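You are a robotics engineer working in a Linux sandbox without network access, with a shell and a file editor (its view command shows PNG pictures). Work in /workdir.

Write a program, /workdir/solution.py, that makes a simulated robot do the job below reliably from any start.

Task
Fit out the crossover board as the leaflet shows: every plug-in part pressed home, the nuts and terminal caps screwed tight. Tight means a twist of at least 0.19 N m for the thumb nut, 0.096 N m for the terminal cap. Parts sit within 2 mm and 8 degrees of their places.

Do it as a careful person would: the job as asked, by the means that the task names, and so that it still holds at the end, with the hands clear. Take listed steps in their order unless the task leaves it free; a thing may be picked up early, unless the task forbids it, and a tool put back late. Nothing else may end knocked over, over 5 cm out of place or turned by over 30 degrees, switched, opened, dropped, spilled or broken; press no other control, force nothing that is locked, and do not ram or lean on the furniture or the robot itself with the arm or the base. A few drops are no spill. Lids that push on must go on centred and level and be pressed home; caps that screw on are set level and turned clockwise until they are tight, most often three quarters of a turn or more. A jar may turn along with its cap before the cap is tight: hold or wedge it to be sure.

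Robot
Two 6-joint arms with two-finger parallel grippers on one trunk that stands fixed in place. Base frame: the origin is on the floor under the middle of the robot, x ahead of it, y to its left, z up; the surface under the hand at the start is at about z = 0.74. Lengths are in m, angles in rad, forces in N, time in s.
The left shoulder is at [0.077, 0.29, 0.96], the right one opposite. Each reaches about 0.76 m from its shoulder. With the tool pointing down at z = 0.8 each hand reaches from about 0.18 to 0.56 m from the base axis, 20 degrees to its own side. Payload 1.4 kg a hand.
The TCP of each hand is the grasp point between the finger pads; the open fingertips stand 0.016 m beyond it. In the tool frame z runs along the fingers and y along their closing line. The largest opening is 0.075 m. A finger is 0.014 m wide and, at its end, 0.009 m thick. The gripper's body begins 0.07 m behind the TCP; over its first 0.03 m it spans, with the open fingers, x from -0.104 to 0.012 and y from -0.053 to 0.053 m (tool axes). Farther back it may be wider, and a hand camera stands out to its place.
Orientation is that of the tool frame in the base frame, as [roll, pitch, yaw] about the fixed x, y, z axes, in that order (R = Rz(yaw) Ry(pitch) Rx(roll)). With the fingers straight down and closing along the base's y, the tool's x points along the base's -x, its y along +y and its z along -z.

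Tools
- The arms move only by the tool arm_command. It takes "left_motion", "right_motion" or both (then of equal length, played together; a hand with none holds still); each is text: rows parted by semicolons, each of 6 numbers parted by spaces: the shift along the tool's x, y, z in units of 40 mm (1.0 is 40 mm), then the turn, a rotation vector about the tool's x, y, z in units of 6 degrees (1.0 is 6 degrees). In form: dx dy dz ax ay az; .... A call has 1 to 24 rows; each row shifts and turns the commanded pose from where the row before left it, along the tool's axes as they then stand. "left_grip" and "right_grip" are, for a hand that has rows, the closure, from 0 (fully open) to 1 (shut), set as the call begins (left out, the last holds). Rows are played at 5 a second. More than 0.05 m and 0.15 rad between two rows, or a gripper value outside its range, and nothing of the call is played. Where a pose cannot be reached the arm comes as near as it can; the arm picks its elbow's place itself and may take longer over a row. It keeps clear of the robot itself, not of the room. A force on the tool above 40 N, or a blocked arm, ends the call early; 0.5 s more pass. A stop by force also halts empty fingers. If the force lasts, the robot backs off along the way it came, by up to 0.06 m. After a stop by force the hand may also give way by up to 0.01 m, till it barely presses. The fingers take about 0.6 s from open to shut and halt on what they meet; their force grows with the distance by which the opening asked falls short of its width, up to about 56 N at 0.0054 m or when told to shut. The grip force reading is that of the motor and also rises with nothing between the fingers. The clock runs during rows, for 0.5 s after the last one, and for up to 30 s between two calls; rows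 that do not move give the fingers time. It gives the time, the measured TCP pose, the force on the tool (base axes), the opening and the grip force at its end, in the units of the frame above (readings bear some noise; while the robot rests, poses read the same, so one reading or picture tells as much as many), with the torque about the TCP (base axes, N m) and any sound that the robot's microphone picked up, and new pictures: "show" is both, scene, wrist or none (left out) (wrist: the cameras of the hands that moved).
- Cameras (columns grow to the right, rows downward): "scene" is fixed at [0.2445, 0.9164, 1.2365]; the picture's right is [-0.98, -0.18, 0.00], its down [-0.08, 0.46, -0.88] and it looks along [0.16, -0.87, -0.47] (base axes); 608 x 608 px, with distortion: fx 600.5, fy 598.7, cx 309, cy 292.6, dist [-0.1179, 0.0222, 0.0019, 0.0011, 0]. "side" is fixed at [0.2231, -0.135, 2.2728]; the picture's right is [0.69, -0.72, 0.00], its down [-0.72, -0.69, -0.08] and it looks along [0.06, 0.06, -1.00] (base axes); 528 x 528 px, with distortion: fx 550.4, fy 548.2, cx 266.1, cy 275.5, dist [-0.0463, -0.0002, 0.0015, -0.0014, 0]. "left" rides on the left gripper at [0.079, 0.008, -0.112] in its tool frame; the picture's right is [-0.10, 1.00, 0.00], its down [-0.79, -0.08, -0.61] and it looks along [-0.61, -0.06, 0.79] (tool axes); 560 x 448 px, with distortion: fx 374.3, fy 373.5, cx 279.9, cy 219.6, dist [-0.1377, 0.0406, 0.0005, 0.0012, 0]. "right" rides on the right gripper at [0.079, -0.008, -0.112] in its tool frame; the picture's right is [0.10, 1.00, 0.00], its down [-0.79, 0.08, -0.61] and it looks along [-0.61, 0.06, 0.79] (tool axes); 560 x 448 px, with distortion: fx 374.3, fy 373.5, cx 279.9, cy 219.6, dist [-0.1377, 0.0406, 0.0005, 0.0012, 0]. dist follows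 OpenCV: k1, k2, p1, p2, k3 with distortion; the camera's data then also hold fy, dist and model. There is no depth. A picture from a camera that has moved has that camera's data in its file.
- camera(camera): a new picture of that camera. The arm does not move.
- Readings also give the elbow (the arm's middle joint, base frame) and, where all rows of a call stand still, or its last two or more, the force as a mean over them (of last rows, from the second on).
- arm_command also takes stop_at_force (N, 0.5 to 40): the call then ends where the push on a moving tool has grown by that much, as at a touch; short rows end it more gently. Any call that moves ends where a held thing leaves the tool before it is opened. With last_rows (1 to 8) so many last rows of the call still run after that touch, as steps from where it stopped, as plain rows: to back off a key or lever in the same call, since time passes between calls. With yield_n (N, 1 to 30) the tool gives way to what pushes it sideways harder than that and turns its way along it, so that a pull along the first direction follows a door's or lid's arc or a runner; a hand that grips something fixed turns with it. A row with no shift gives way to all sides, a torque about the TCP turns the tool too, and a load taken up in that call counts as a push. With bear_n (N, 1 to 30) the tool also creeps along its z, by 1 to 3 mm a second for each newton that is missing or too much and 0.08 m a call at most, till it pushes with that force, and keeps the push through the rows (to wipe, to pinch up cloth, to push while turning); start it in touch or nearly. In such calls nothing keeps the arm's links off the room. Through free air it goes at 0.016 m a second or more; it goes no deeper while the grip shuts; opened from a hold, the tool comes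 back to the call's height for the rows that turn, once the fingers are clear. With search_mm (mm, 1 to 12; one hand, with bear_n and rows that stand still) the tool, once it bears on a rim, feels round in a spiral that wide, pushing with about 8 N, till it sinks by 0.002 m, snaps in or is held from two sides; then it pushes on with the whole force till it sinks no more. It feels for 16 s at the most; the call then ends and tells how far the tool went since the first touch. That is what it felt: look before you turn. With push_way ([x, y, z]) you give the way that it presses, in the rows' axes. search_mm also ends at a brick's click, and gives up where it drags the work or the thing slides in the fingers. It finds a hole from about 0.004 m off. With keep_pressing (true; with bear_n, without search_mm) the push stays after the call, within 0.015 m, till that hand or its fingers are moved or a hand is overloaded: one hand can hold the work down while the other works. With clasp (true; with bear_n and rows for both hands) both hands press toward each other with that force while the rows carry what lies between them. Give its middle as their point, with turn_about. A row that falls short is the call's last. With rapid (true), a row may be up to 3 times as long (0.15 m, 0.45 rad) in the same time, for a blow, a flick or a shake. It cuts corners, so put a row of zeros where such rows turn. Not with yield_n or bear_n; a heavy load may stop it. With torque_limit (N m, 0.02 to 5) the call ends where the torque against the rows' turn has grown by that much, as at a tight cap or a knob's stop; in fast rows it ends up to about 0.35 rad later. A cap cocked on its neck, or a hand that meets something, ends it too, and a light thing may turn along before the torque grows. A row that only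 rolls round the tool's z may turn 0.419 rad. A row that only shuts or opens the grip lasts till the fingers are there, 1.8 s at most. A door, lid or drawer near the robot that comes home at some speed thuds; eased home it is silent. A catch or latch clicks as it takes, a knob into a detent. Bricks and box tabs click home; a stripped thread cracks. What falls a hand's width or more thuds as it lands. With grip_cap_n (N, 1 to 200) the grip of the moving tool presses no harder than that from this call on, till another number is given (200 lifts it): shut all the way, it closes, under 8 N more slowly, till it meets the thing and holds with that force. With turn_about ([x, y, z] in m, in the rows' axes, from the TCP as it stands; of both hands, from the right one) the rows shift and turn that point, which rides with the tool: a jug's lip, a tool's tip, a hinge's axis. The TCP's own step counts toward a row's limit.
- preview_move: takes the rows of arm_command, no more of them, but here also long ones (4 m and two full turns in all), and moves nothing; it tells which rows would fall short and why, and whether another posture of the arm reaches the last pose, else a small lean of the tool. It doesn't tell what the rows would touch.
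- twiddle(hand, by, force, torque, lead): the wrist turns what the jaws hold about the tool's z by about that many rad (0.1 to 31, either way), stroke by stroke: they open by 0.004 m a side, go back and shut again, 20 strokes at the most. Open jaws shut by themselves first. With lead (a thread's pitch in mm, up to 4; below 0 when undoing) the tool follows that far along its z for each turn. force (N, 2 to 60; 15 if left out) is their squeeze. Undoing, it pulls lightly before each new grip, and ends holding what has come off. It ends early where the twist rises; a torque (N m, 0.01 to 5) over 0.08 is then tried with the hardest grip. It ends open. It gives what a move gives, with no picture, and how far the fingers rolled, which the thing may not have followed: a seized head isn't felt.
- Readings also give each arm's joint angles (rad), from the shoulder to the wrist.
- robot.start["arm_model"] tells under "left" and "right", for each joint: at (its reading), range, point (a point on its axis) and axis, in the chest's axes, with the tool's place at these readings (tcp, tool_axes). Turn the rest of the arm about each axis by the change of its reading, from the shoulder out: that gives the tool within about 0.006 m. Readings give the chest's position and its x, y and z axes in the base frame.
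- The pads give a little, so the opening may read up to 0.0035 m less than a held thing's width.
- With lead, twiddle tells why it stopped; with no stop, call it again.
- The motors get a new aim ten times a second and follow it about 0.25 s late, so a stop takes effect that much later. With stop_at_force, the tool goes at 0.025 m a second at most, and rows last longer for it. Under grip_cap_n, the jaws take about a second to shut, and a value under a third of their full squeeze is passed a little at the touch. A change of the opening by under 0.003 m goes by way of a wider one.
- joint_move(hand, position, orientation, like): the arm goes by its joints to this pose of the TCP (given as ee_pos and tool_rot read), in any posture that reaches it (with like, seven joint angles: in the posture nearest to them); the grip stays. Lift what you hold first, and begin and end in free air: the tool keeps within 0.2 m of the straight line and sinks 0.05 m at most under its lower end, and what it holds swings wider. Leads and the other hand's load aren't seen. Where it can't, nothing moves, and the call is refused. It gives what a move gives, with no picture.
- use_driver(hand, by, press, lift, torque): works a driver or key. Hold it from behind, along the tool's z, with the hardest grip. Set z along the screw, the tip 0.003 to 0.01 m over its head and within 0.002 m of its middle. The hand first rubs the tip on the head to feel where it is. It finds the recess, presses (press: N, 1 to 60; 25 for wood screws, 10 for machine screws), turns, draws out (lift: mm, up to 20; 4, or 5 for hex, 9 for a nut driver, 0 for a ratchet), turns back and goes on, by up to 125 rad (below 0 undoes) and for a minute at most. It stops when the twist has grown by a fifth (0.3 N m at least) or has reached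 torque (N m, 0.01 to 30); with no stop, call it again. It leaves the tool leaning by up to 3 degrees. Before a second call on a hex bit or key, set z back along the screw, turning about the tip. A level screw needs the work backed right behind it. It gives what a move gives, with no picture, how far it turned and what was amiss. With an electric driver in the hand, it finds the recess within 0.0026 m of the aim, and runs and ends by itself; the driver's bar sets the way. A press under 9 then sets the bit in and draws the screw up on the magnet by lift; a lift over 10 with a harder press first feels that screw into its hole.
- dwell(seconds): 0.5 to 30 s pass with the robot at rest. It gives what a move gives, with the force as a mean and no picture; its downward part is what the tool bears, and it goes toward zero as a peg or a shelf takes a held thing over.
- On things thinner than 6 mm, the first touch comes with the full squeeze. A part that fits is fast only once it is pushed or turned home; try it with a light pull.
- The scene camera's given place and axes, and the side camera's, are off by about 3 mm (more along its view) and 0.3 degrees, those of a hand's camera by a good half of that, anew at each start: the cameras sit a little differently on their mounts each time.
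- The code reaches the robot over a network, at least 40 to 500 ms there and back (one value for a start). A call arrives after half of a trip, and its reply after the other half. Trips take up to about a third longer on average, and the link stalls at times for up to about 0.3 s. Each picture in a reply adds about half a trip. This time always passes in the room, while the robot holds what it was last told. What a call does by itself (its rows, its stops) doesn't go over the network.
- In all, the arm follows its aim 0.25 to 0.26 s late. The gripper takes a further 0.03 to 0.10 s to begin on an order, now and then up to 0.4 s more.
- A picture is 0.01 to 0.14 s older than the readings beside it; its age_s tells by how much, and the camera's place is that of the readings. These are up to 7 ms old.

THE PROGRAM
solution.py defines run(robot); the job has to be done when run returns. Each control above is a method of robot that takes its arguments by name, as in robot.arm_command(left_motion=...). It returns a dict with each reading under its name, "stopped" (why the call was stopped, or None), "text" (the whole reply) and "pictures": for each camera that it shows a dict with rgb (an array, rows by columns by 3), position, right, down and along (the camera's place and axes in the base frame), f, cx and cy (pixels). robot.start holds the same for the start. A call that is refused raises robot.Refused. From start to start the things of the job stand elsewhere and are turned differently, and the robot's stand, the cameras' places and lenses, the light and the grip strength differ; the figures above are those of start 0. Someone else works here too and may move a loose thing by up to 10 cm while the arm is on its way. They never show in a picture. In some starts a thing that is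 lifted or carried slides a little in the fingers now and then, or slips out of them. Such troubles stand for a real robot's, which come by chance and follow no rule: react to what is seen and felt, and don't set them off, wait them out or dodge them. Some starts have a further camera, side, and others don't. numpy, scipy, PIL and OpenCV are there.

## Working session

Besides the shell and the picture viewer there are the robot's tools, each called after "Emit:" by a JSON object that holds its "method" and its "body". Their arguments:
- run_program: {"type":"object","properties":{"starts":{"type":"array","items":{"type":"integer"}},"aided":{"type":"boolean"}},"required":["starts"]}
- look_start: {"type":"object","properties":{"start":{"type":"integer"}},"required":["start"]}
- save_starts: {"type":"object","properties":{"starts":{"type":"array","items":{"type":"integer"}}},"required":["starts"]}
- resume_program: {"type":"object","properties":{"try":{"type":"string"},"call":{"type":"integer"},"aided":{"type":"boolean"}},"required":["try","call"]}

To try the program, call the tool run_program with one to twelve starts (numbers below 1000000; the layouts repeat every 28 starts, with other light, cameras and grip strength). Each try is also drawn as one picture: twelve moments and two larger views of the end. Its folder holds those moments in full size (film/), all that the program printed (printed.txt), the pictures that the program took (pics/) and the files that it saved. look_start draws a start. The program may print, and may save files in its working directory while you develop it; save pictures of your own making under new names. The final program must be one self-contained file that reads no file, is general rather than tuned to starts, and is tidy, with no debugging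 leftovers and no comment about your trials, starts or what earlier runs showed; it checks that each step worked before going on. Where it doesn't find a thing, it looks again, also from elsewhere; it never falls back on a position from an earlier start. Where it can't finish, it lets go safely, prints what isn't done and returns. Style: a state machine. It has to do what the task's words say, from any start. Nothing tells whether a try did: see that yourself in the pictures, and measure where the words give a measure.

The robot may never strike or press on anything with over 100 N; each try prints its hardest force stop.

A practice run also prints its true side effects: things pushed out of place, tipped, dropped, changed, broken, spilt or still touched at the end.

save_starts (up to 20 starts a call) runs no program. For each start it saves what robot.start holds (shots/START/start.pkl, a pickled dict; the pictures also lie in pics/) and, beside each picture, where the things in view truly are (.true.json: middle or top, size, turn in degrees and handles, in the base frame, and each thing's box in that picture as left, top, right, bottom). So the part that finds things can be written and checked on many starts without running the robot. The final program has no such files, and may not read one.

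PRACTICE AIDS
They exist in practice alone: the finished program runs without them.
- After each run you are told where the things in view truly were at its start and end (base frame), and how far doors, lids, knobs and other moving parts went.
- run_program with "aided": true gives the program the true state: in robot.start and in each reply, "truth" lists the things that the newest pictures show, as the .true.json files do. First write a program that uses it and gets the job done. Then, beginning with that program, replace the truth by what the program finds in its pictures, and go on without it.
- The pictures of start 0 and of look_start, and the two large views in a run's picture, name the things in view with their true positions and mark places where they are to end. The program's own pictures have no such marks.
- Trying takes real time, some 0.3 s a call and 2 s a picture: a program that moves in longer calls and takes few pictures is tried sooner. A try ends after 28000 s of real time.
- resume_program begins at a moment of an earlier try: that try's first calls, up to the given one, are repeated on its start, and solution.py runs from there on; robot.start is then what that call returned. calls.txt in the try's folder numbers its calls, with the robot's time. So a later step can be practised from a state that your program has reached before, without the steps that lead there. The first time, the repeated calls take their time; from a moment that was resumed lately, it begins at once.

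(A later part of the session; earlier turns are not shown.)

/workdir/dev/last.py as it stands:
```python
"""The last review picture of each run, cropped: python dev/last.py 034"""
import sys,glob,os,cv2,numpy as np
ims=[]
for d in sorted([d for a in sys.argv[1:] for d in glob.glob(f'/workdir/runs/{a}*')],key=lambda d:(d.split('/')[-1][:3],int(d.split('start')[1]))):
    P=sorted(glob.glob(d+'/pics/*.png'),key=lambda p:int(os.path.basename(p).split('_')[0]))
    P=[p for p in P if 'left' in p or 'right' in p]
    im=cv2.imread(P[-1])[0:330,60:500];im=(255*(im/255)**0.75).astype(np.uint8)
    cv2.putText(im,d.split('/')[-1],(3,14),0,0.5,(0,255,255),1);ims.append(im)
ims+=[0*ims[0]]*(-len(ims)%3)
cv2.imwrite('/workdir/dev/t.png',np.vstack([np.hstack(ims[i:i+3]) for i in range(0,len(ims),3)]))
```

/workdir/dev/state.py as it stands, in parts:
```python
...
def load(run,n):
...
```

Emit:
{"method": "run_program", "body": {"starts": [188,189,190,191,192,193,194,195,196,197,198,199]}}

```text
start 188: the program ran to its end; ended at 2163 s after 900 calls; force stops 0; side effects: none; picture: runs/048_start188/film.png
truly, at the start (base frame, m): large coil middle [0.371, -0.326, 0.753], turned -112.0 degrees; medium coil middle [0.569, -0.314, 0.751], turned 86.0 degrees; small coil middle [0.69, -0.2, 0.749], turned 84.0 degrees; film capacitor middle [0.688, 0.349, 0.748], turned -115.0 degrees; box capacitor middle [0.616, 0.162, 0.746], turned -87.0 degrees; film capacitor middle [0.331, 0.306, 0.748], turned -158.0 degrees; can capacitor middle [0.456, 0.31, 0.756], turned -90.0 degrees; cement resistor middle [0.441, 0.387, 0.746], turned -114.0 degrees; power resistor middle [0.55, 0.298, 0.746], turned -4.0 degrees; cement resistor middle [0.47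, 0.587, 0.746], turned -54.0 degrees; tweeter fuse middle [0.594, 0.373, 0.745], turned -157.0 degrees; link plug middle [0.324, 0.05, 0.746], turned 71.0 degrees; load plug middle [0.555, 0.239, 0.755], turned -174.0 degrees; thumb nut middle [0.382, -0.106, 0.746], turned -86.0 degrees; thumb nut middle [0.516, -0.135, 0.746], turned 15.0 degrees; thumb nut middle [0.592, -0.022, 0.746], turned 75.0 degrees
truly, at the end (base frame, m): large coil middle [0.505, 0.174, 0.769], turned -6.0 degrees; medium coil middle [0.506, 0.09, 0.767], turned 93.0 degrees; small coil middle [0.505, 0.015, 0.765], turned 106.0 degrees; film capacitor middle [0.44, 0.085, 0.774], turned -90.0 degrees; box capacitor middle [0.44, 0.135, 0.771], turned -90.0 degrees; film capacitor middle [0.44, 0.185, 0.774], turned 90.0 degrees; can capacitor middle [0.44, 0.035, 0.777], turned -90.0 degrees; cement resistor middle [0.388, 0.085, 0.774], turned 90.0 degrees; power resistor middle [0.388, 0.135, 0.776], turned -90.0 degrees; cement resistor middle [0.388, 0.185, 0.774], turned -90.0 degrees; tweeter fuse middle [0.388, 0.03, 0.771], turned -90.0 degrees; link plug middle [0.44, -0.008, 0.772], turned -90.0 degrees; load plug middle [0.388, -0.035, 0.772], turned 90.0 degrees; thumb nut middle [0.505, 0.175, 0.788], turned 42.0 degrees; thumb nut middle [0.505, 0.015, 0.78], turned 85.0 degrees; thumb nut middle [0.505, 0.09, 0.784], turned 78.0 degrees
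FIT: a move was stopped in row 9 (left hand): the held thing left the tool; the commanded pose is now the measured one
PICK: the thumb nut cannot be reached
PICK: the thumb nut cannot be reached
FIT: the can capacitor does not go in

start 189: the program ran to its end; ended at 1864 s after 803 calls; force stops 0; side effects: none; picture: runs/048_start189/film.png
truly, at the start (base frame, m): large coil middle [0.411, -0.3, 0.753], turned 28.0 degrees; medium coil middle [0.604, -0.372, 0.751], turned -6.0 degrees; small coil middle [0.402, -0.457, 0.749], turned 97.0 degrees; film capacitor middle [0.393, 0.196, 0.748], turned 56.0 degrees; box capacitor middle [0.501, 0.147, 0.746], turned 124.0 degrees; film capacitor middle [0.264, 0.177, 0.748], turned -134.0 degrees; can capacitor middle [0.598, -0.02, 0.751], turned -175.0 degrees; cement resistor middle [0.546, -0.003, 0.746], turned -47.0 degrees; power resistor middle [0.386, 0.413, 0.746], turned 71.0 degrees; cement resistor middle [0.51, 0.291, 0.746], turned 101.0 degrees; tweeter fuse middle [0.557, 0.167, 0.745], turned -7.0 degrees; link plug middle [0.594, 0.062, 0.746], turned -144.0 degrees; load plug middle [0.44, 0.425, 0.749], turned -124.0 degrees; thumb nut middle [0.264, -0.16, 0.746], turned -99.0 degrees; thumb nut middle [0.411, -0.532, 0.746], turned -111.0 degrees; thumb nut middle [0.527, -0.235, 0.746], turned 132.0 degrees
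truly, at the end (base frame, m): large coil middle [0.454, 0.025, 0.769], turned 29.0 degrees; medium coil middle [0.455, -0.06, 0.767], turned 47.0 degrees; small coil middle [0.454, -0.136, 0.765], turned 132.0 degrees; film capacitor middle [0.39, 0.035, 0.774], turned 90.0 degrees; box capacitor middle [0.39, -0.015, 0.771], turned -90.0 degrees; film capacitor middle [0.39, -0.065, 0.774], turned -90.0 degrees; can capacitor middle [0.39, -0.115, 0.777], turned 90.0 degrees; cement resistor middle [0.338, -0.065, 0.774], turned 90.0 degrees; power resistor middle [0.338, -0.015, 0.776], turned 90.0 degrees; cement resistor middle [0.338, 0.035, 0.774], turned 90.0 degrees; tweeter fuse middle [0.338, -0.12, 0.771], turned -90.0 degrees; link plug middle [0.39, -0.158, 0.772], turned -90.0 degrees; load plug middle [0.338, -0.185, 0.772], turned 90.0 degrees; thumb nut middle [0.455, -0.135, 0.78], turned -1.0 degrees; thumb nut middle [0.455, 0.025, 0.788], turned -15.0 degrees; thumb nut middle [0.455, -0.06, 0.784], turned -94.0 degrees

start 190: the program ran to its end; ended at 2037 s after 785 calls; force stops 0; side effects: none; picture: runs/048_start190/film.png
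truly, at the start (base frame, m): large coil middle [0.401, -0.354, 0.753], turned -154.0 degrees; medium coil middle [0.454, -0.444, 0.751], turned 177.0 degrees; small coil middle [0.419, -0.276, 0.749], turned 93.0 degrees; film capacitor middle [0.397, 0.116, 0.748], turned -148.0 degrees; box capacitor middle [0.59, 0.109, 0.746], turned 178.0 degrees; film capacitor middle [0.493, 0.153, 0.748], turned -100.0 degrees; can capacitor middle [0.299, 0.452, 0.751], turned 0.0 degrees; cement resistor middle [0.52, 0.237, 0.746], turned 114.0 degrees; power resistor middle [0.555, 0.371, 0.746], turned 70.0 degrees; cement resistor middle [0.385, 0.348, 0.746], turned 41.0 degrees; tweeter fuse middle [0.634, 0.278, 0.745], turned 42.0 degrees; link plug middle [0.443, 0.088, 0.751], turned -179.0 degrees; load plug middle [0.532, 0.051, 0.749], turned -126.0 degrees; thumb nut middle [0.321, -0.276, 0.746], turned -54.0 degrees; thumb nut middle [0.327, -0.491, 0.746], turned 160.0 degrees; thumb nut middle [0.395, -0.483, 0.746], turned 132.0 degrees
truly, at the end (base frame, m): large coil middle [0.455, 0.024, 0.769], turned 86.0 degrees; medium coil middle [0.455, -0.059, 0.767], turned -103.0 degrees; small coil middle [0.455, -0.135, 0.765], turned -94.0 degrees; film capacitor middle [0.39, 0.035, 0.774], turned -90.0 degrees; box capacitor middle [0.39, -0.015, 0.771], turned -90.0 degrees; film capacitor middle [0.39, -0.065, 0.774], turned 90.0 degrees; can capacitor middle [0.39, -0.115, 0.777], turned -90.0 degrees; cement resistor middle [0.338, -0.065, 0.774], turned 90.0 degrees; power resistor middle [0.338, -0.015, 0.776], turned 90.0 degrees; cement resistor middle [0.338, 0.035, 0.774], turned 90.0 degrees; tweeter fuse middle [0.338, -0.12,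 0.771], turned -90.0 degrees; link plug middle [0.39, -0.158, 0.772], turned 90.0 degrees; load plug middle [0.338, -0.185, 0.772], turned 90.0 degrees; thumb nut middle [0.455, -0.135, 0.78], turned 44.0 degrees; thumb nut middle [0.455, -0.06, 0.784], turned -57.0 degrees; thumb nut middle [0.455, 0.025, 0.788], turned -159.0 degrees

start 191: the program ran to its end; ended at 2238 s after 933 calls; force stops 0; side effects: none; picture: runs/048_start191/film.png
truly, at the start (base frame, m): large coil middle [0.463, -0.243, 0.753], turned -3.0 degrees; medium coil middle [0.355, -0.341, 0.751], turned -110.0 degrees; small coil middle [0.222, 0.164, 0.749], turned -2.0 degrees; film capacitor middle [0.445, 0.424, 0.748], turned 54.0 degrees; box capacitor middle [0.215, 0.045, 0.746], turned 170.0 degrees; film capacitor middle [0.289, 0.242, 0.752], turned 178.0 degrees; can capacitor middle [0.397, 0.534, 0.751], turned 29.0 degrees; cement resistor middle [0.249, 0.241, 0.746], turned -162.0 degrees; power resistor middle [0.359, 0.331, 0.746], turned 171.0 degrees; cement resistor middle [0.377, 0.579, 0.746], turned 32.0 degrees; tweeter fuse middle [0.245, 0.436, 0.745], turned -83.0 degrees; link plug middle [0.338, 0.408, 0.746], turned 28.0 degrees; load plug middle [0.256, 0.315, 0.749], turned 139.0 degrees; thumb nut middle [0.549, -0.293, 0.746], turned -156.0 degrees; thumb nut middle [0.255, -0.36, 0.746], turned -52.0 degrees; thumb nut middle [0.226, -0.281, 0.746], turned -119.0 degrees
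truly, at the end (base frame, m): large coil middle [0.405, 0.174, 0.769], turned 95.0 degrees; medium coil middle [0.405, 0.089, 0.767], turned 137.0 degrees; small coil middle [0.404, 0.015, 0.765], turned -138.0 degrees; film capacitor middle [0.34, 0.185, 0.774], turned 90.0 degrees; box capacitor middle [0.34, 0.135, 0.771], turned 90.0 degrees; film capacitor middle [0.34, 0.085, 0.774], turned -90.0 degrees; can capacitor middle [0.34, 0.035, 0.777], turned -90.0 degrees; cement resistor middle [0.288, 0.185, 0.774], turned -90.0 degrees; power resistor middle [0.288, 0.135, 0.776], turned 90.0 degrees; cement resistor middle [0.288, 0.085, 0.774], turned 90.0 degrees; tweeter fuse middle [0.288, 0.03, 0.771], turned -90.0 degrees; link plug middle [0.34, -0.008, 0.772], turned -90.0 degrees; load plug middle [0.288, -0.035, 0.772], turned 90.0 degrees; thumb nut middle [0.405, 0.09, 0.784], turned -76.0 degrees; thumb nut middle [0.405, 0.015, 0.78], turned 127.0 degrees; thumb nut middle [0.405, 0.175, 0.788], turned 61.0 degrees
PICK: the power resistor cannot be reached

start 192: the program ran to its end; ended at 1875 s after 785 calls; force stops 0; side effects: none; picture: runs/048_start192/film.png
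truly, at the start (base frame, m): large coil middle [0.405, -0.275, 0.753], turned -89.0 degrees; medium coil middle [0.419, -0.504, 0.751], turned 157.0 degrees; small coil middle [0.542, -0.217, 0.749], turned -149.0 degrees; film capacitor middle [0.521, 0.304, 0.748], turned 154.0 degrees; box capacitor middle [0.571, 0.151, 0.746], turned -119.0 degrees; film capacitor middle [0.435, 0.19, 0.752], turned 0.0 degrees; can capacitor middle [0.393, 0.456, 0.751], turned 47.0 degrees; cement resistor middle [0.379, 0.366, 0.752], turned 78.0 degrees; power resistor middle [0.519, 0.133, 0.75], turned 47.0 degrees; cement resistor middle [0.293, 0.222, 0.746], turned 75.0 degrees; tweeter fuse middle [0.533, 0.237, 0.745], turned -70.0 degrees; link plug middle [0.52, 0.371, 0.746], turned 13.0 degrees; load plug middle [0.276, 0.448, 0.749], turned -167.0 degrees; thumb nut middle [0.273, -0.138, 0.746], turned 82.0 degrees; thumb nut middle [0.442, -0.423, 0.746], turned 16.0 degrees; thumb nut middle [0.309, -0.237, 0.746], turned -36.0 degrees
truly, at the end (base frame, m): large coil middle [0.454, 0.125, 0.769], turned 15.0 degrees; medium coil middle [0.454, 0.04, 0.767], turned 29.0 degrees; small coil middle [0.455, -0.036, 0.765], turned -126.0 degrees; film capacitor middle [0.39, 0.135, 0.774], turned -90.0 degrees; box capacitor middle [0.39, 0.085, 0.771], turned -90.0 degrees; film capacitor middle [0.39, 0.035, 0.774], turned -90.0 degrees; can capacitor middle [0.39, -0.015, 0.777], turned 90.0 degrees; cement resistor middle [0.338, 0.035, 0.774], turned 90.0 degrees; power resistor middle [0.338, 0.085, 0.776], turned -90.0 degrees; cement resistor middle [0.338, 0.135, 0.774], turned 90.0 degrees; tweeter fuse middle [0.338, -0.02, 0.771], turned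 -90.0 degrees; link plug middle [0.39, -0.058, 0.772], turned 90.0 degrees; load plug middle [0.338, -0.085, 0.772], turned 90.0 degrees; thumb nut middle [0.455, -0.035, 0.78], turned 150.0 degrees; thumb nut middle [0.455, 0.04, 0.784], turned 128.0 degrees; thumb nut middle [0.455, 0.125, 0.788], turned 74.0 degrees

start 193: the program ran to its end; ended at 2012 s after 769 calls; force stops 0; side effects: none; picture: runs/048_start193/film.png
truly, at the start (base frame, m): large coil middle [0.496, -0.132, 0.753], turned 136.0 degrees; medium coil middle [0.412, -0.342, 0.751], turned -138.0 degrees; small coil middle [0.449, -0.236, 0.749], turned -111.0 degrees; film capacitor middle [0.514, 0.387, 0.748], turned 136.0 degrees; box capacitor middle [0.278, 0.104, 0.746], turned -112.0 degrees; film capacitor middle [0.268, 0.174, 0.748], turned 37.0 degrees; can capacitor middle [0.418, 0.562, 0.751], turned -114.0 degrees; cement resistor middle [0.299, 0.268, 0.746], turned 98.0 degrees; power resistor middle [0.289, 0.398, 0.746], turned 12.0 degrees; cement resistor middle [0.557, 0.218, 0.746], turned 110.0 degrees; tweeter fuse middle [0.558, 0.291, 0.745], turned -15.0 degrees; link plug middle [0.548, 0.054, 0.746], turned -114.0 degrees; load plug middle [0.524, 0.499, 0.749], turned -154.0 degrees; thumb nut middle [0.31, -0.254, 0.746], turned -12.0 degrees; thumb nut middle [0.356, -0.173, 0.746], turned 37.0 degrees; thumb nut middle [0.275, 0.001, 0.746], turned -12.0 degrees
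truly, at the end (base frame, m): large coil middle [0.455, 0.174, 0.769], turned 129.0 degrees; medium coil middle [0.455, 0.09, 0.767], turned -123.0 degrees; small coil middle [0.454, 0.015, 0.765], turned -60.0 degrees; film capacitor middle [0.39, 0.085, 0.774], turned -90.0 degrees; box capacitor middle [0.39, 0.135, 0.771], turned -90.0 degrees; film capacitor middle [0.39, 0.185, 0.774], turned -90.0 degrees; can capacitor middle [0.39, 0.035, 0.777], turned 90.0 degrees; cement resistor middle [0.338, 0.085, 0.774], turned 90.0 degrees; power resistor middle [0.338, 0.135, 0.776], turned 90.0 degrees; cement resistor middle [0.338, 0.185, 0.774], turned -90.0 degrees; tweeter fuse middle [0.338, 0.03, 0.771], turned 90.0 degrees; link plug middle [0.39, -0.008, 0.772], turned -90.0 degrees; load plug middle [0.338, -0.035, 0.772], turned 90.0 degrees; thumb nut middle [0.455, 0.015, 0.78], turned 140.0 degrees; thumb nut middle [0.455, 0.175, 0.788], turned 156.0 degrees; thumb nut middle [0.455, 0.09, 0.784], turned 33.0 degrees

start 194: the program ran to its end; ended at 1894 s after 766 calls; force stops 0; side effects: none; picture: runs/048_start194/film.png
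truly, at the start (base frame, m): large coil middle [0.29, -0.313, 0.753], turned 80.0 degrees; medium coil middle [0.304, -0.501, 0.751], turned -96.0 degrees; small coil middle [0.385, -0.378, 0.749], turned -74.0 degrees; film capacitor middle [0.421, 0.492, 0.748], turned -7.0 degrees; box capacitor middle [0.483, 0.157, 0.746], turned 165.0 degrees; film capacitor middle [0.257, 0.514, 0.748], turned -172.0 degrees; can capacitor middle [0.358, 0.174, 0.751], turned -34.0 degrees; cement resistor middle [0.479, 0.307, 0.746], turned -4.0 degrees; power resistor middle [0.242, 0.172, 0.746], turned 53.0 degrees; cement resistor middle [0.232, 0.26, 0.746], turned 82.0 degrees; tweeter fuse middle [0.475, 0.208, 0.745], turned 86.0 degrees; link plug middle [0.429, 0.294, 0.746], turned -42.0 degrees; load plug middle [0.248, 0.338, 0.749], turned -135.0 degrees; thumb nut middle [0.321, -0.382, 0.746], turned -103.0 degrees; thumb nut middle [0.47, -0.136, 0.746], turned 173.0 degrees; thumb nut middle [0.451, -0.44, 0.746], turned -58.0 degrees
truly, at the end (base frame, m): large coil middle [0.405, 0.074, 0.769], turned 35.0 degrees; medium coil middle [0.405, -0.01, 0.767], turned 144.0 degrees; small coil middle [0.405, -0.086, 0.765], turned -37.0 degrees; film capacitor middle [0.34, -0.015, 0.774], turned -90.0 degrees; box capacitor middle [0.34, 0.035, 0.771], turned 90.0 degrees; film capacitor middle [0.34, 0.085, 0.774], turned 90.0 degrees; can capacitor middle [0.34, -0.065, 0.777], turned -90.0 degrees; cement resistor middle [0.288, -0.015, 0.774], turned 90.0 degrees; power resistor middle [0.288, 0.035, 0.776], turned 90.0 degrees; cement resistor middle [0.288, 0.085, 0.774], turned 90.0 degrees; tweeter fuse middle [0.288, -0.07, 0.771], turned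 -90.0 degrees; link plug middle [0.34, -0.108, 0.772], turned 90.0 degrees; load plug middle [0.288, -0.135, 0.772], turned 90.0 degrees; thumb nut middle [0.405, -0.085, 0.78], turned -13.0 degrees; thumb nut middle [0.405, -0.01, 0.784], turned -87.0 degrees; thumb nut middle [0.405, 0.075, 0.788], turned 33.0 degrees

start 195: the program ran to its end; ended at 2192 s after 818 calls; force stops 0; side effects: none; picture: runs/048_start195/film.png
truly, at the start (base frame, m): large coil middle [0.359, -0.261, 0.753], turned 171.0 degrees; medium coil middle [0.494, -0.308, 0.751], turned 45.0 degrees; small coil middle [0.428, -0.228, 0.749], turned 18.0 degrees; film capacitor middle [0.331, 0.305, 0.748], turned 134.0 degrees; box capacitor middle [0.564, 0.239, 0.746], turned -137.0 degrees; film capacitor middle [0.428, 0.502, 0.748], turned -127.0 degrees; can capacitor middle [0.624, 0.253, 0.751], turned 102.0 degrees; cement resistor middle [0.339, 0.243, 0.746], turned 81.0 degrees; power resistor middle [0.604, 0.309, 0.746], turned 115.0 degrees; cement resistor middle [0.525, 0.429, 0.746], turned 86.0 degrees; tweeter fuse middle [0.345, 0.489, 0.745], turned -136.0 degrees; link plug middle [0.464, 0.401, 0.752], turned -96.0 degrees; load plug middle [0.347, 0.428, 0.749], turned -19.0 degrees; thumb nut middle [0.566, -0.296, 0.746], turned 94.0 degrees; thumb nut middle [0.606, -0.064, 0.746], turned 169.0 degrees; thumb nut middle [0.567, -0.144, 0.746], turned 88.0 degrees
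truly, at the end (base frame, m): large coil middle [0.504, 0.125, 0.769], turned 180.0 degrees; medium coil middle [0.505, 0.04, 0.767], turned 128.0 degrees; small coil middle [0.505, -0.035, 0.765], turned 77.0 degrees; film capacitor middle [0.44, 0.035, 0.774], turned -90.0 degrees; box capacitor middle [0.44, 0.085, 0.771], turned 90.0 degrees; film capacitor middle [0.44, 0.135, 0.774], turned -90.0 degrees; can capacitor middle [0.44, -0.015, 0.777], turned -90.0 degrees; cement resistor middle [0.388, 0.035, 0.774], turned -90.0 degrees; power resistor middle [0.388, 0.085, 0.776], turned -90.0 degrees; cement resistor middle [0.388, 0.135, 0.774], turned -90.0 degrees; tweeter fuse middle [0.388, -0.02, 0.771], turned -90.0 degrees; link plug middle [0.44, -0.058, 0.772], turned -90.0 degrees; load plug middle [0.388, -0.085, 0.772], turned -90.0 degrees; thumb nut middle [0.505, 0.04, 0.784], turned 166.0 degrees; thumb nut middle [0.505, -0.035, 0.78], turned -146.0 degrees; thumb nut middle [0.505, 0.125, 0.788], turned 149.0 degrees
FIT: the power resistor has moved in the fingers

start 196: the program ran to its end; ended at 1962 s after 751 calls; force stops 0; side effects: none; picture: runs/048_start196/film.png
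truly, at the start (base frame, m): large coil middle [0.317, -0.516, 0.753], turned -157.0 degrees; medium coil middle [0.599, -0.279, 0.751], turned -36.0 degrees; small coil middle [0.274, 0.015, 0.749], turned 57.0 degrees; film capacitor middle [0.568, 0.109, 0.748], turned -114.0 degrees; box capacitor middle [0.404, 0.336, 0.746], turned 35.0 degrees; film capacitor middle [0.309, 0.472, 0.748], turned -93.0 degrees; can capacitor middle [0.298, 0.167, 0.751], turned 23.0 degrees; cement resistor middle [0.555, 0.01, 0.746], turned 111.0 degrees; power resistor middle [0.485, 0.428, 0.746], turned 67.0 degrees; cement resistor middle [0.286, 0.251, 0.746], turned -66.0 degrees; tweeter fuse middle [0.496, 0.342, 0.745], turned -126.0 degrees; link plug middle [0.573, 0.217, 0.746], turned 45.0 degrees; load plug middle [0.354, 0.142, 0.764], turned -105.0 degrees; thumb nut middle [0.522, -0.435, 0.746], turned 71.0 degrees; thumb nut middle [0.33, -0.271, 0.746], turned -98.0 degrees; thumb nut middle [0.457, -0.222, 0.746], turned 87.0 degrees
truly, at the end (base frame, m): large coil middle [0.454, 0.075, 0.769], turned -112.0 degrees; medium coil middle [0.455, -0.011, 0.767], turned 2.0 degrees; small coil middle [0.455, -0.085, 0.765], turned 161.0 degrees; film capacitor middle [0.39, 0.085, 0.774], turned -90.0 degrees; box capacitor middle [0.39, 0.035, 0.771], turned 90.0 degrees; film capacitor middle [0.39, -0.015, 0.774], turned -90.0 degrees; can capacitor middle [0.39, -0.065, 0.777], turned 90.0 degrees; cement resistor middle [0.338, 0.085, 0.774], turned 90.0 degrees; power resistor middle [0.338, 0.035, 0.776], turned 90.0 degrees; cement resistor middle [0.338, -0.015, 0.774], turned -90.0 degrees; tweeter fuse middle [0.338, -0.07, 0.771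], turned 90.0 degrees; link plug middle [0.39, -0.108, 0.772], turned -90.0 degrees; load plug middle [0.338, -0.135, 0.772], turned -90.0 degrees; thumb nut middle [0.455, -0.01, 0.784], turned -174.0 degrees; thumb nut middle [0.455, 0.075, 0.788], turned -103.0 degrees; thumb nut middle [0.455, -0.085, 0.78], turned -111.0 degrees

start 197: the program ran to its end; ended at 1966 s after 854 calls; force stops 0; side effects: none; picture: runs/048_start197/film.png
truly, at the start (base frame, m): large coil middle [0.419, -0.329, 0.753], turned 83.0 degrees; medium coil middle [0.589, -0.353, 0.751], turned -110.0 degrees; small coil middle [0.587, -0.143, 0.749], turned 42.0 degrees; film capacitor middle [0.584, 0.251, 0.748], turned -80.0 degrees; box capacitor middle [0.607, 0.047, 0.746], turned -113.0 degrees; film capacitor middle [0.68, 0.489, 0.748], turned 12.0 degrees; can capacitor middle [0.505, 0.193, 0.761], turned 155.0 degrees; cement resistor middle [0.436, 0.421, 0.746], turned 83.0 degrees; power resistor middle [0.349, 0.415, 0.746], turned -105.0 degrees; cement resistor middle [0.666, 0.325, 0.746], turned 62.0 degrees; tweeter fuse middle [0.351, 0.229, 0.745], turned -128.0 degrees; link plug middle [0.602, 0.501, 0.746], turned 162.0 degrees; load plug middle [0.538, 0.464, 0.749], turned -98.0 degrees; thumb nut middle [0.364, -0.187, 0.746], turned -165.0 degrees; thumb nut middle [0.36, -0.417, 0.746], turned 17.0 degrees; thumb nut middle [0.483, -0.212, 0.746], turned -106.0 degrees
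truly, at the end (base frame, m): large coil middle [0.505, 0.125, 0.769], turned -12.0 degrees; medium coil middle [0.506, 0.04, 0.767], turned -73.0 degrees; small coil middle [0.505, -0.035, 0.765], turned 57.0 degrees; film capacitor middle [0.44, 0.035, 0.774], turned -90.0 degrees; box capacitor middle [0.44, 0.085, 0.771], turned -90.0 degrees; film capacitor middle [0.44, 0.135, 0.774], turned -90.0 degrees; can capacitor middle [0.44, -0.015, 0.777], turned 90.0 degrees; cement resistor middle [0.388, 0.035, 0.774], turned 90.0 degrees; power resistor middle [0.388, 0.085, 0.776], turned 90.0 degrees; cement resistor middle [0.388, 0.135, 0.774], turned -90.0 degrees; tweeter fuse middle [0.388, -0.02, 0.771], turned 90.0 degrees; link plug middle [0.44, -0.058, 0.772], turned -90.0 degrees; load plug middle [0.388, -0.085, 0.772], turned -90.0 degrees; thumb nut middle [0.505, -0.035, 0.78], turned -164.0 degrees; thumb nut middle [0.505, 0.04, 0.784], turned 153.0 degrees; thumb nut middle [0.505, 0.125, 0.788], turned -7.0 degrees

start 198: the program ran to its end; ended at 2133 s after 892 calls; force stops 0; side effects: none; picture: runs/048_start198/film.png
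truly, at the start (base frame, m): large coil middle [0.409, -0.268, 0.753], turned 164.0 degrees; medium coil middle [0.572, -0.288, 0.751], turned 22.0 degrees; small coil middle [0.502, -0.419, 0.749], turned -24.0 degrees; film capacitor middle [0.627, -0.077, 0.748], turned 13.0 degrees; box capacitor middle [0.395, 0.359, 0.746], turned 70.0 degrees; film capacitor middle [0.4, 0.501, 0.748], turned -164.0 degrees; can capacitor middle [0.607, 0.274, 0.751], turned -3.0 degrees; cement resistor middle [0.392, 0.298, 0.746], turned 131.0 degrees; power resistor middle [0.674, 0.361, 0.746], turned 142.0 degrees; cement resistor middle [0.499, 0.457, 0.746], turned 48.0 degrees; tweeter fuse middle [0.639, 0.185, 0.745], turned 25.0 degrees; link plug middle [0.501, 0.175, 0.746], turned 48.0 degrees; load plug middle [0.36, 0.122, 0.749], turned -84.0 degrees; thumb nut middle [0.456, -0.353, 0.746], turned -61.0 degrees; thumb nut middle [0.386, -0.506, 0.746], turned 79.0 degrees; thumb nut middle [0.577, -0.204, 0.746], turned 79.0 degrees
truly, at the end (base frame, m): large coil middle [0.555, 0.075, 0.769], turned 143.0 degrees; medium coil middle [0.554, -0.01, 0.767], turned 38.0 degrees; small coil middle [0.554, -0.085, 0.765], turned 27.0 degrees; film capacitor middle [0.49, 0.085, 0.774], turned 90.0 degrees; box capacitor middle [0.49, 0.035, 0.771], turned -90.0 degrees; film capacitor middle [0.49, -0.015, 0.774], turned 90.0 degrees; can capacitor middle [0.49, -0.065, 0.777], turned -90.0 degrees; cement resistor middle [0.438, 0.085, 0.774], turned -90.0 degrees; power resistor middle [0.438, 0.035, 0.776], turned 90.0 degrees; cement resistor middle [0.438, -0.015, 0.774], turned 90.0 degrees; tweeter fuse middle [0.438, -0.07, 0.771], turned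 90.0 degrees; link plug middle [0.49, -0.108, 0.772], turned -90.0 degrees; load plug middle [0.438, -0.135, 0.772], turned -90.0 degrees; thumb nut middle [0.555, -0.085, 0.78], turned 50.0 degrees; thumb nut middle [0.555, -0.01, 0.784], turned 137.0 degrees; thumb nut middle [0.555, 0.075, 0.788], turned -36.0 degrees

start 199: the program ran to its end; ended at 2112 s after 840 calls; force stops 0; side effects: none; picture: runs/048_start199/film.png
truly, at the start (base frame, m): large coil middle [0.64, -0.314, 0.753], turned 80.0 degrees; medium coil middle [0.544, -0.162, 0.751], turned 134.0 degrees; small coil middle [0.44, -0.32, 0.749], turned 53.0 degrees; film capacitor middle [0.513, 0.195, 0.748], turned -33.0 degrees; box capacitor middle [0.278, -0.05, 0.746], turned 92.0 degrees; film capacitor middle [0.341, 0.517, 0.748], turned 28.0 degrees; can capacitor middle [0.299, 0.28, 0.751], turned 27.0 degrees; cement resistor middle [0.591, 0.22, 0.746], turned -61.0 degrees; power resistor middle [0.557, 0.418, 0.746], turned 30.0 degrees; cement resistor middle [0.405, 0.17, 0.746], turned -21.0 degrees; tweeter fuse middle [0.295, 0.366, 0.745], turned -21.0 degrees; link plug middle [0.514, 0.318, 0.746], turned -35.0 degrees; load plug middle [0.273, 0.049, 0.749], turned -173.0 degrees; thumb nut middle [0.539, -0.014, 0.746], turned -122.0 degrees; thumb nut middle [0.446, -0.224, 0.746], turned 32.0 degrees; thumb nut middle [0.374, -0.271, 0.746], turned 76.0 degrees
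truly, at the end (base frame, m): large coil middle [0.455, 0.074, 0.769], turned 80.0 degrees; medium coil middle [0.455, -0.009, 0.767], turned 157.0 degrees; small coil middle [0.455, -0.085, 0.765], turned 69.0 degrees; film capacitor middle [0.39, -0.015, 0.774], turned 90.0 degrees; box capacitor middle [0.39, 0.035, 0.771], turned -90.0 degrees; film capacitor middle [0.39, 0.085, 0.774], turned 90.0 degrees; can capacitor middle [0.39, -0.065, 0.777], turned 90.0 degrees; cement resistor middle [0.338, -0.015, 0.774], turned -90.0 degrees; power resistor middle [0.338, 0.035, 0.776], turned -90.0 degrees; cement resistor middle [0.338, 0.085, 0.774], turned 90.0 degrees; tweeter fuse middle [0.338, -0.07, 0.771], turned -90.0 degrees; link plug middle [0.39, -0.108, 0.772], turned -90.0 degrees; load plug middle [0.338, -0.135, 0.772], turned -90.0 degrees; thumb nut middle [0.455, 0.075, 0.788], turned 38.0 degrees; thumb nut middle [0.455, -0.085, 0.78], turned -165.0 degrees; thumb nut middle [0.455, -0.01, 0.784], turned -164.0 degrees
```

```bash
cd /workdir && cmp solution.py /tmp/solution_048.py && cmp solution.py runs/048_start199/solution.py && echo "same file as run 048"; grep -n "Recorder\|log(" solution.py | cut -c1-140; grep -n -i "truth\|pickle\|imwrite\|imread\|[^_a-z]open(" solution.py; grep -H . runs/048_start*/printed.txt | cut -c1-150; python dev/last.py 048
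```

```text
same file as run 048
317:        return np.log(self.rgb.astype(np.float32) + 25)
526:    light = np.log(view.colours + 15)
945:    blue = np.log((blue + 25) / (red + 25)) * face
961:    light = cv2.GaussianBlur(np.log(patch.astype(np.float32) + 25), (0, 0), 0.8)
1076:    fine = np.log(hsv[..., 2] + 0.1)
runs/048_start188/printed.txt:FIT: a move was stopped in row 9 (left hand): the held thing left the tool; the commanded pose is now the measured one
runs/048_start188/printed.txt:PICK: the thumb nut cannot be reached
runs/048_start188/printed.txt:PICK: the thumb nut cannot be reached
runs/048_start188/printed.txt:FIT: the can capacitor does not go in
runs/048_start191/printed.txt:PICK: the power resistor cannot be reached
runs/048_start195/printed.txt:FIT: the power resistor has moved in the fingers
```

View /workdir/dev/t.png

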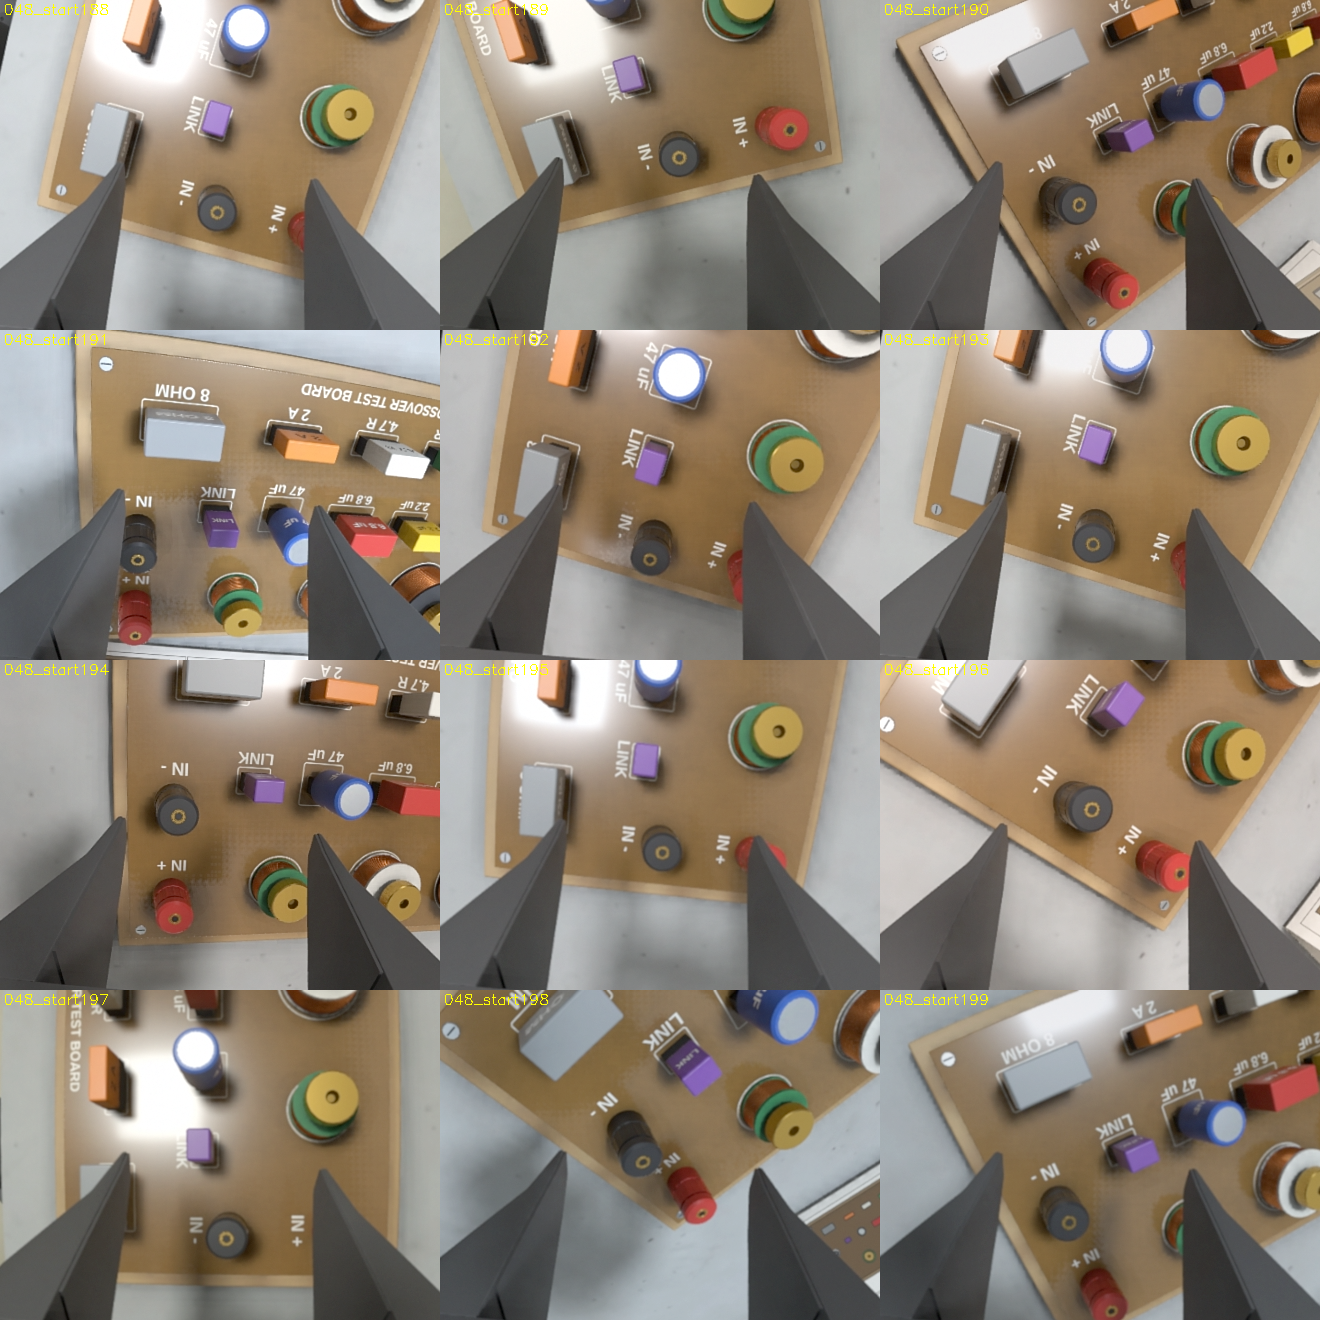

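```bash
cd /workdir && cat > dev/t171.py <<'E'
import glob,os,json,cv2,numpy as np
rows=[]
for s,(ox,oy) in {188:(.45,.07),192:(.40,.02),193:(.40,.07),195:(.45,.02),197:(.45,.02)}.items():
    P=np.array([ox+.062,oy-.124,.778]);ims=[]
    for p in sorted(glob.glob(f'runs/048_start{s}/pics/*.png'),key=lambda p:-int(os.path.basename(p).split('_')[0])):
        b=os.path.basename(p)
        if not('left' in b or 'right' in b): continue
        c=json.load(open(p[:-3]+'json'));v=P-np.array(c['position'])
        x,y,z=[v@np.array(c[k]) for k in('right','down','along')]
        if z<0.03 or z>0.33: continue
        x/=z;y/=z;r=x*x+y*y;k=1+c['dist'][0]*r+c['dist'][1]*r*r
        u,w=c['cx']+c['f']*x*k,c['cy']+c['fy']*y*k
        if not(20<u<540 and 10<w<290): continue
        h=0.05*374/z;M=np.array([[110/h,0,110-110/h*u],[0,110/h,110-110/h*w]])
        o=cv2.warpAffine(cv2.imread(p),M,(220,220),flags=cv2.INTER_CUBIC);o=(255*(o/255)**0.7).astype(np.uint8)
        cv2.putText(o,f'{s} {b[:-4]}',(2,12),0,0.45,(0,255,255),1);ims.append(o)
        if len(ims)==5: break
    rows.append(np.hstack(ims+[np.zeros((220,220,3),np.uint8)]*(5-len(ims))))
cv2.imwrite('dev/t.png',np.vstack(rows))
E
python dev/t171.py
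```

```text
(no output)
```

View /workdir/dev/t.png

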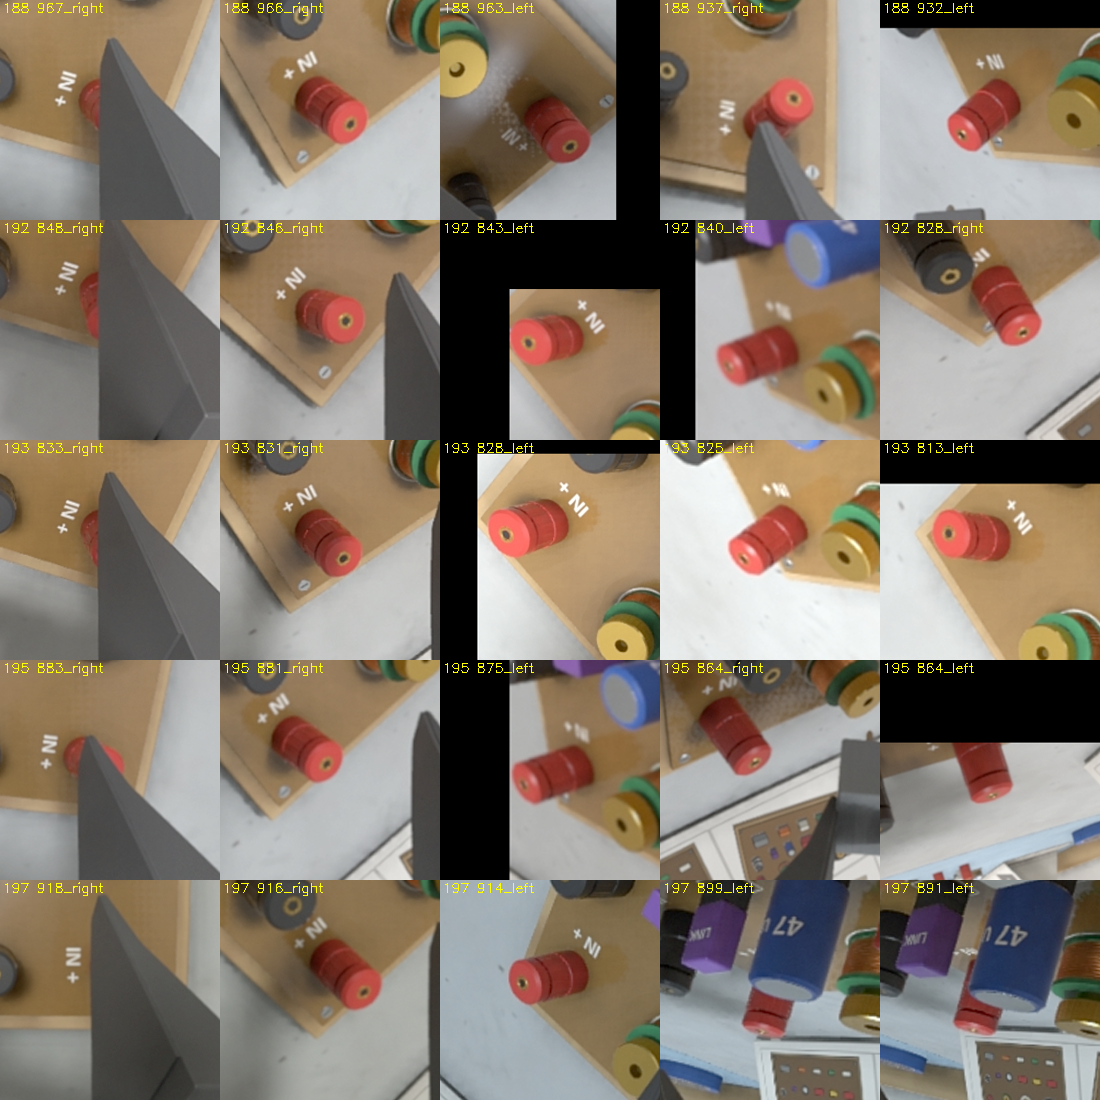

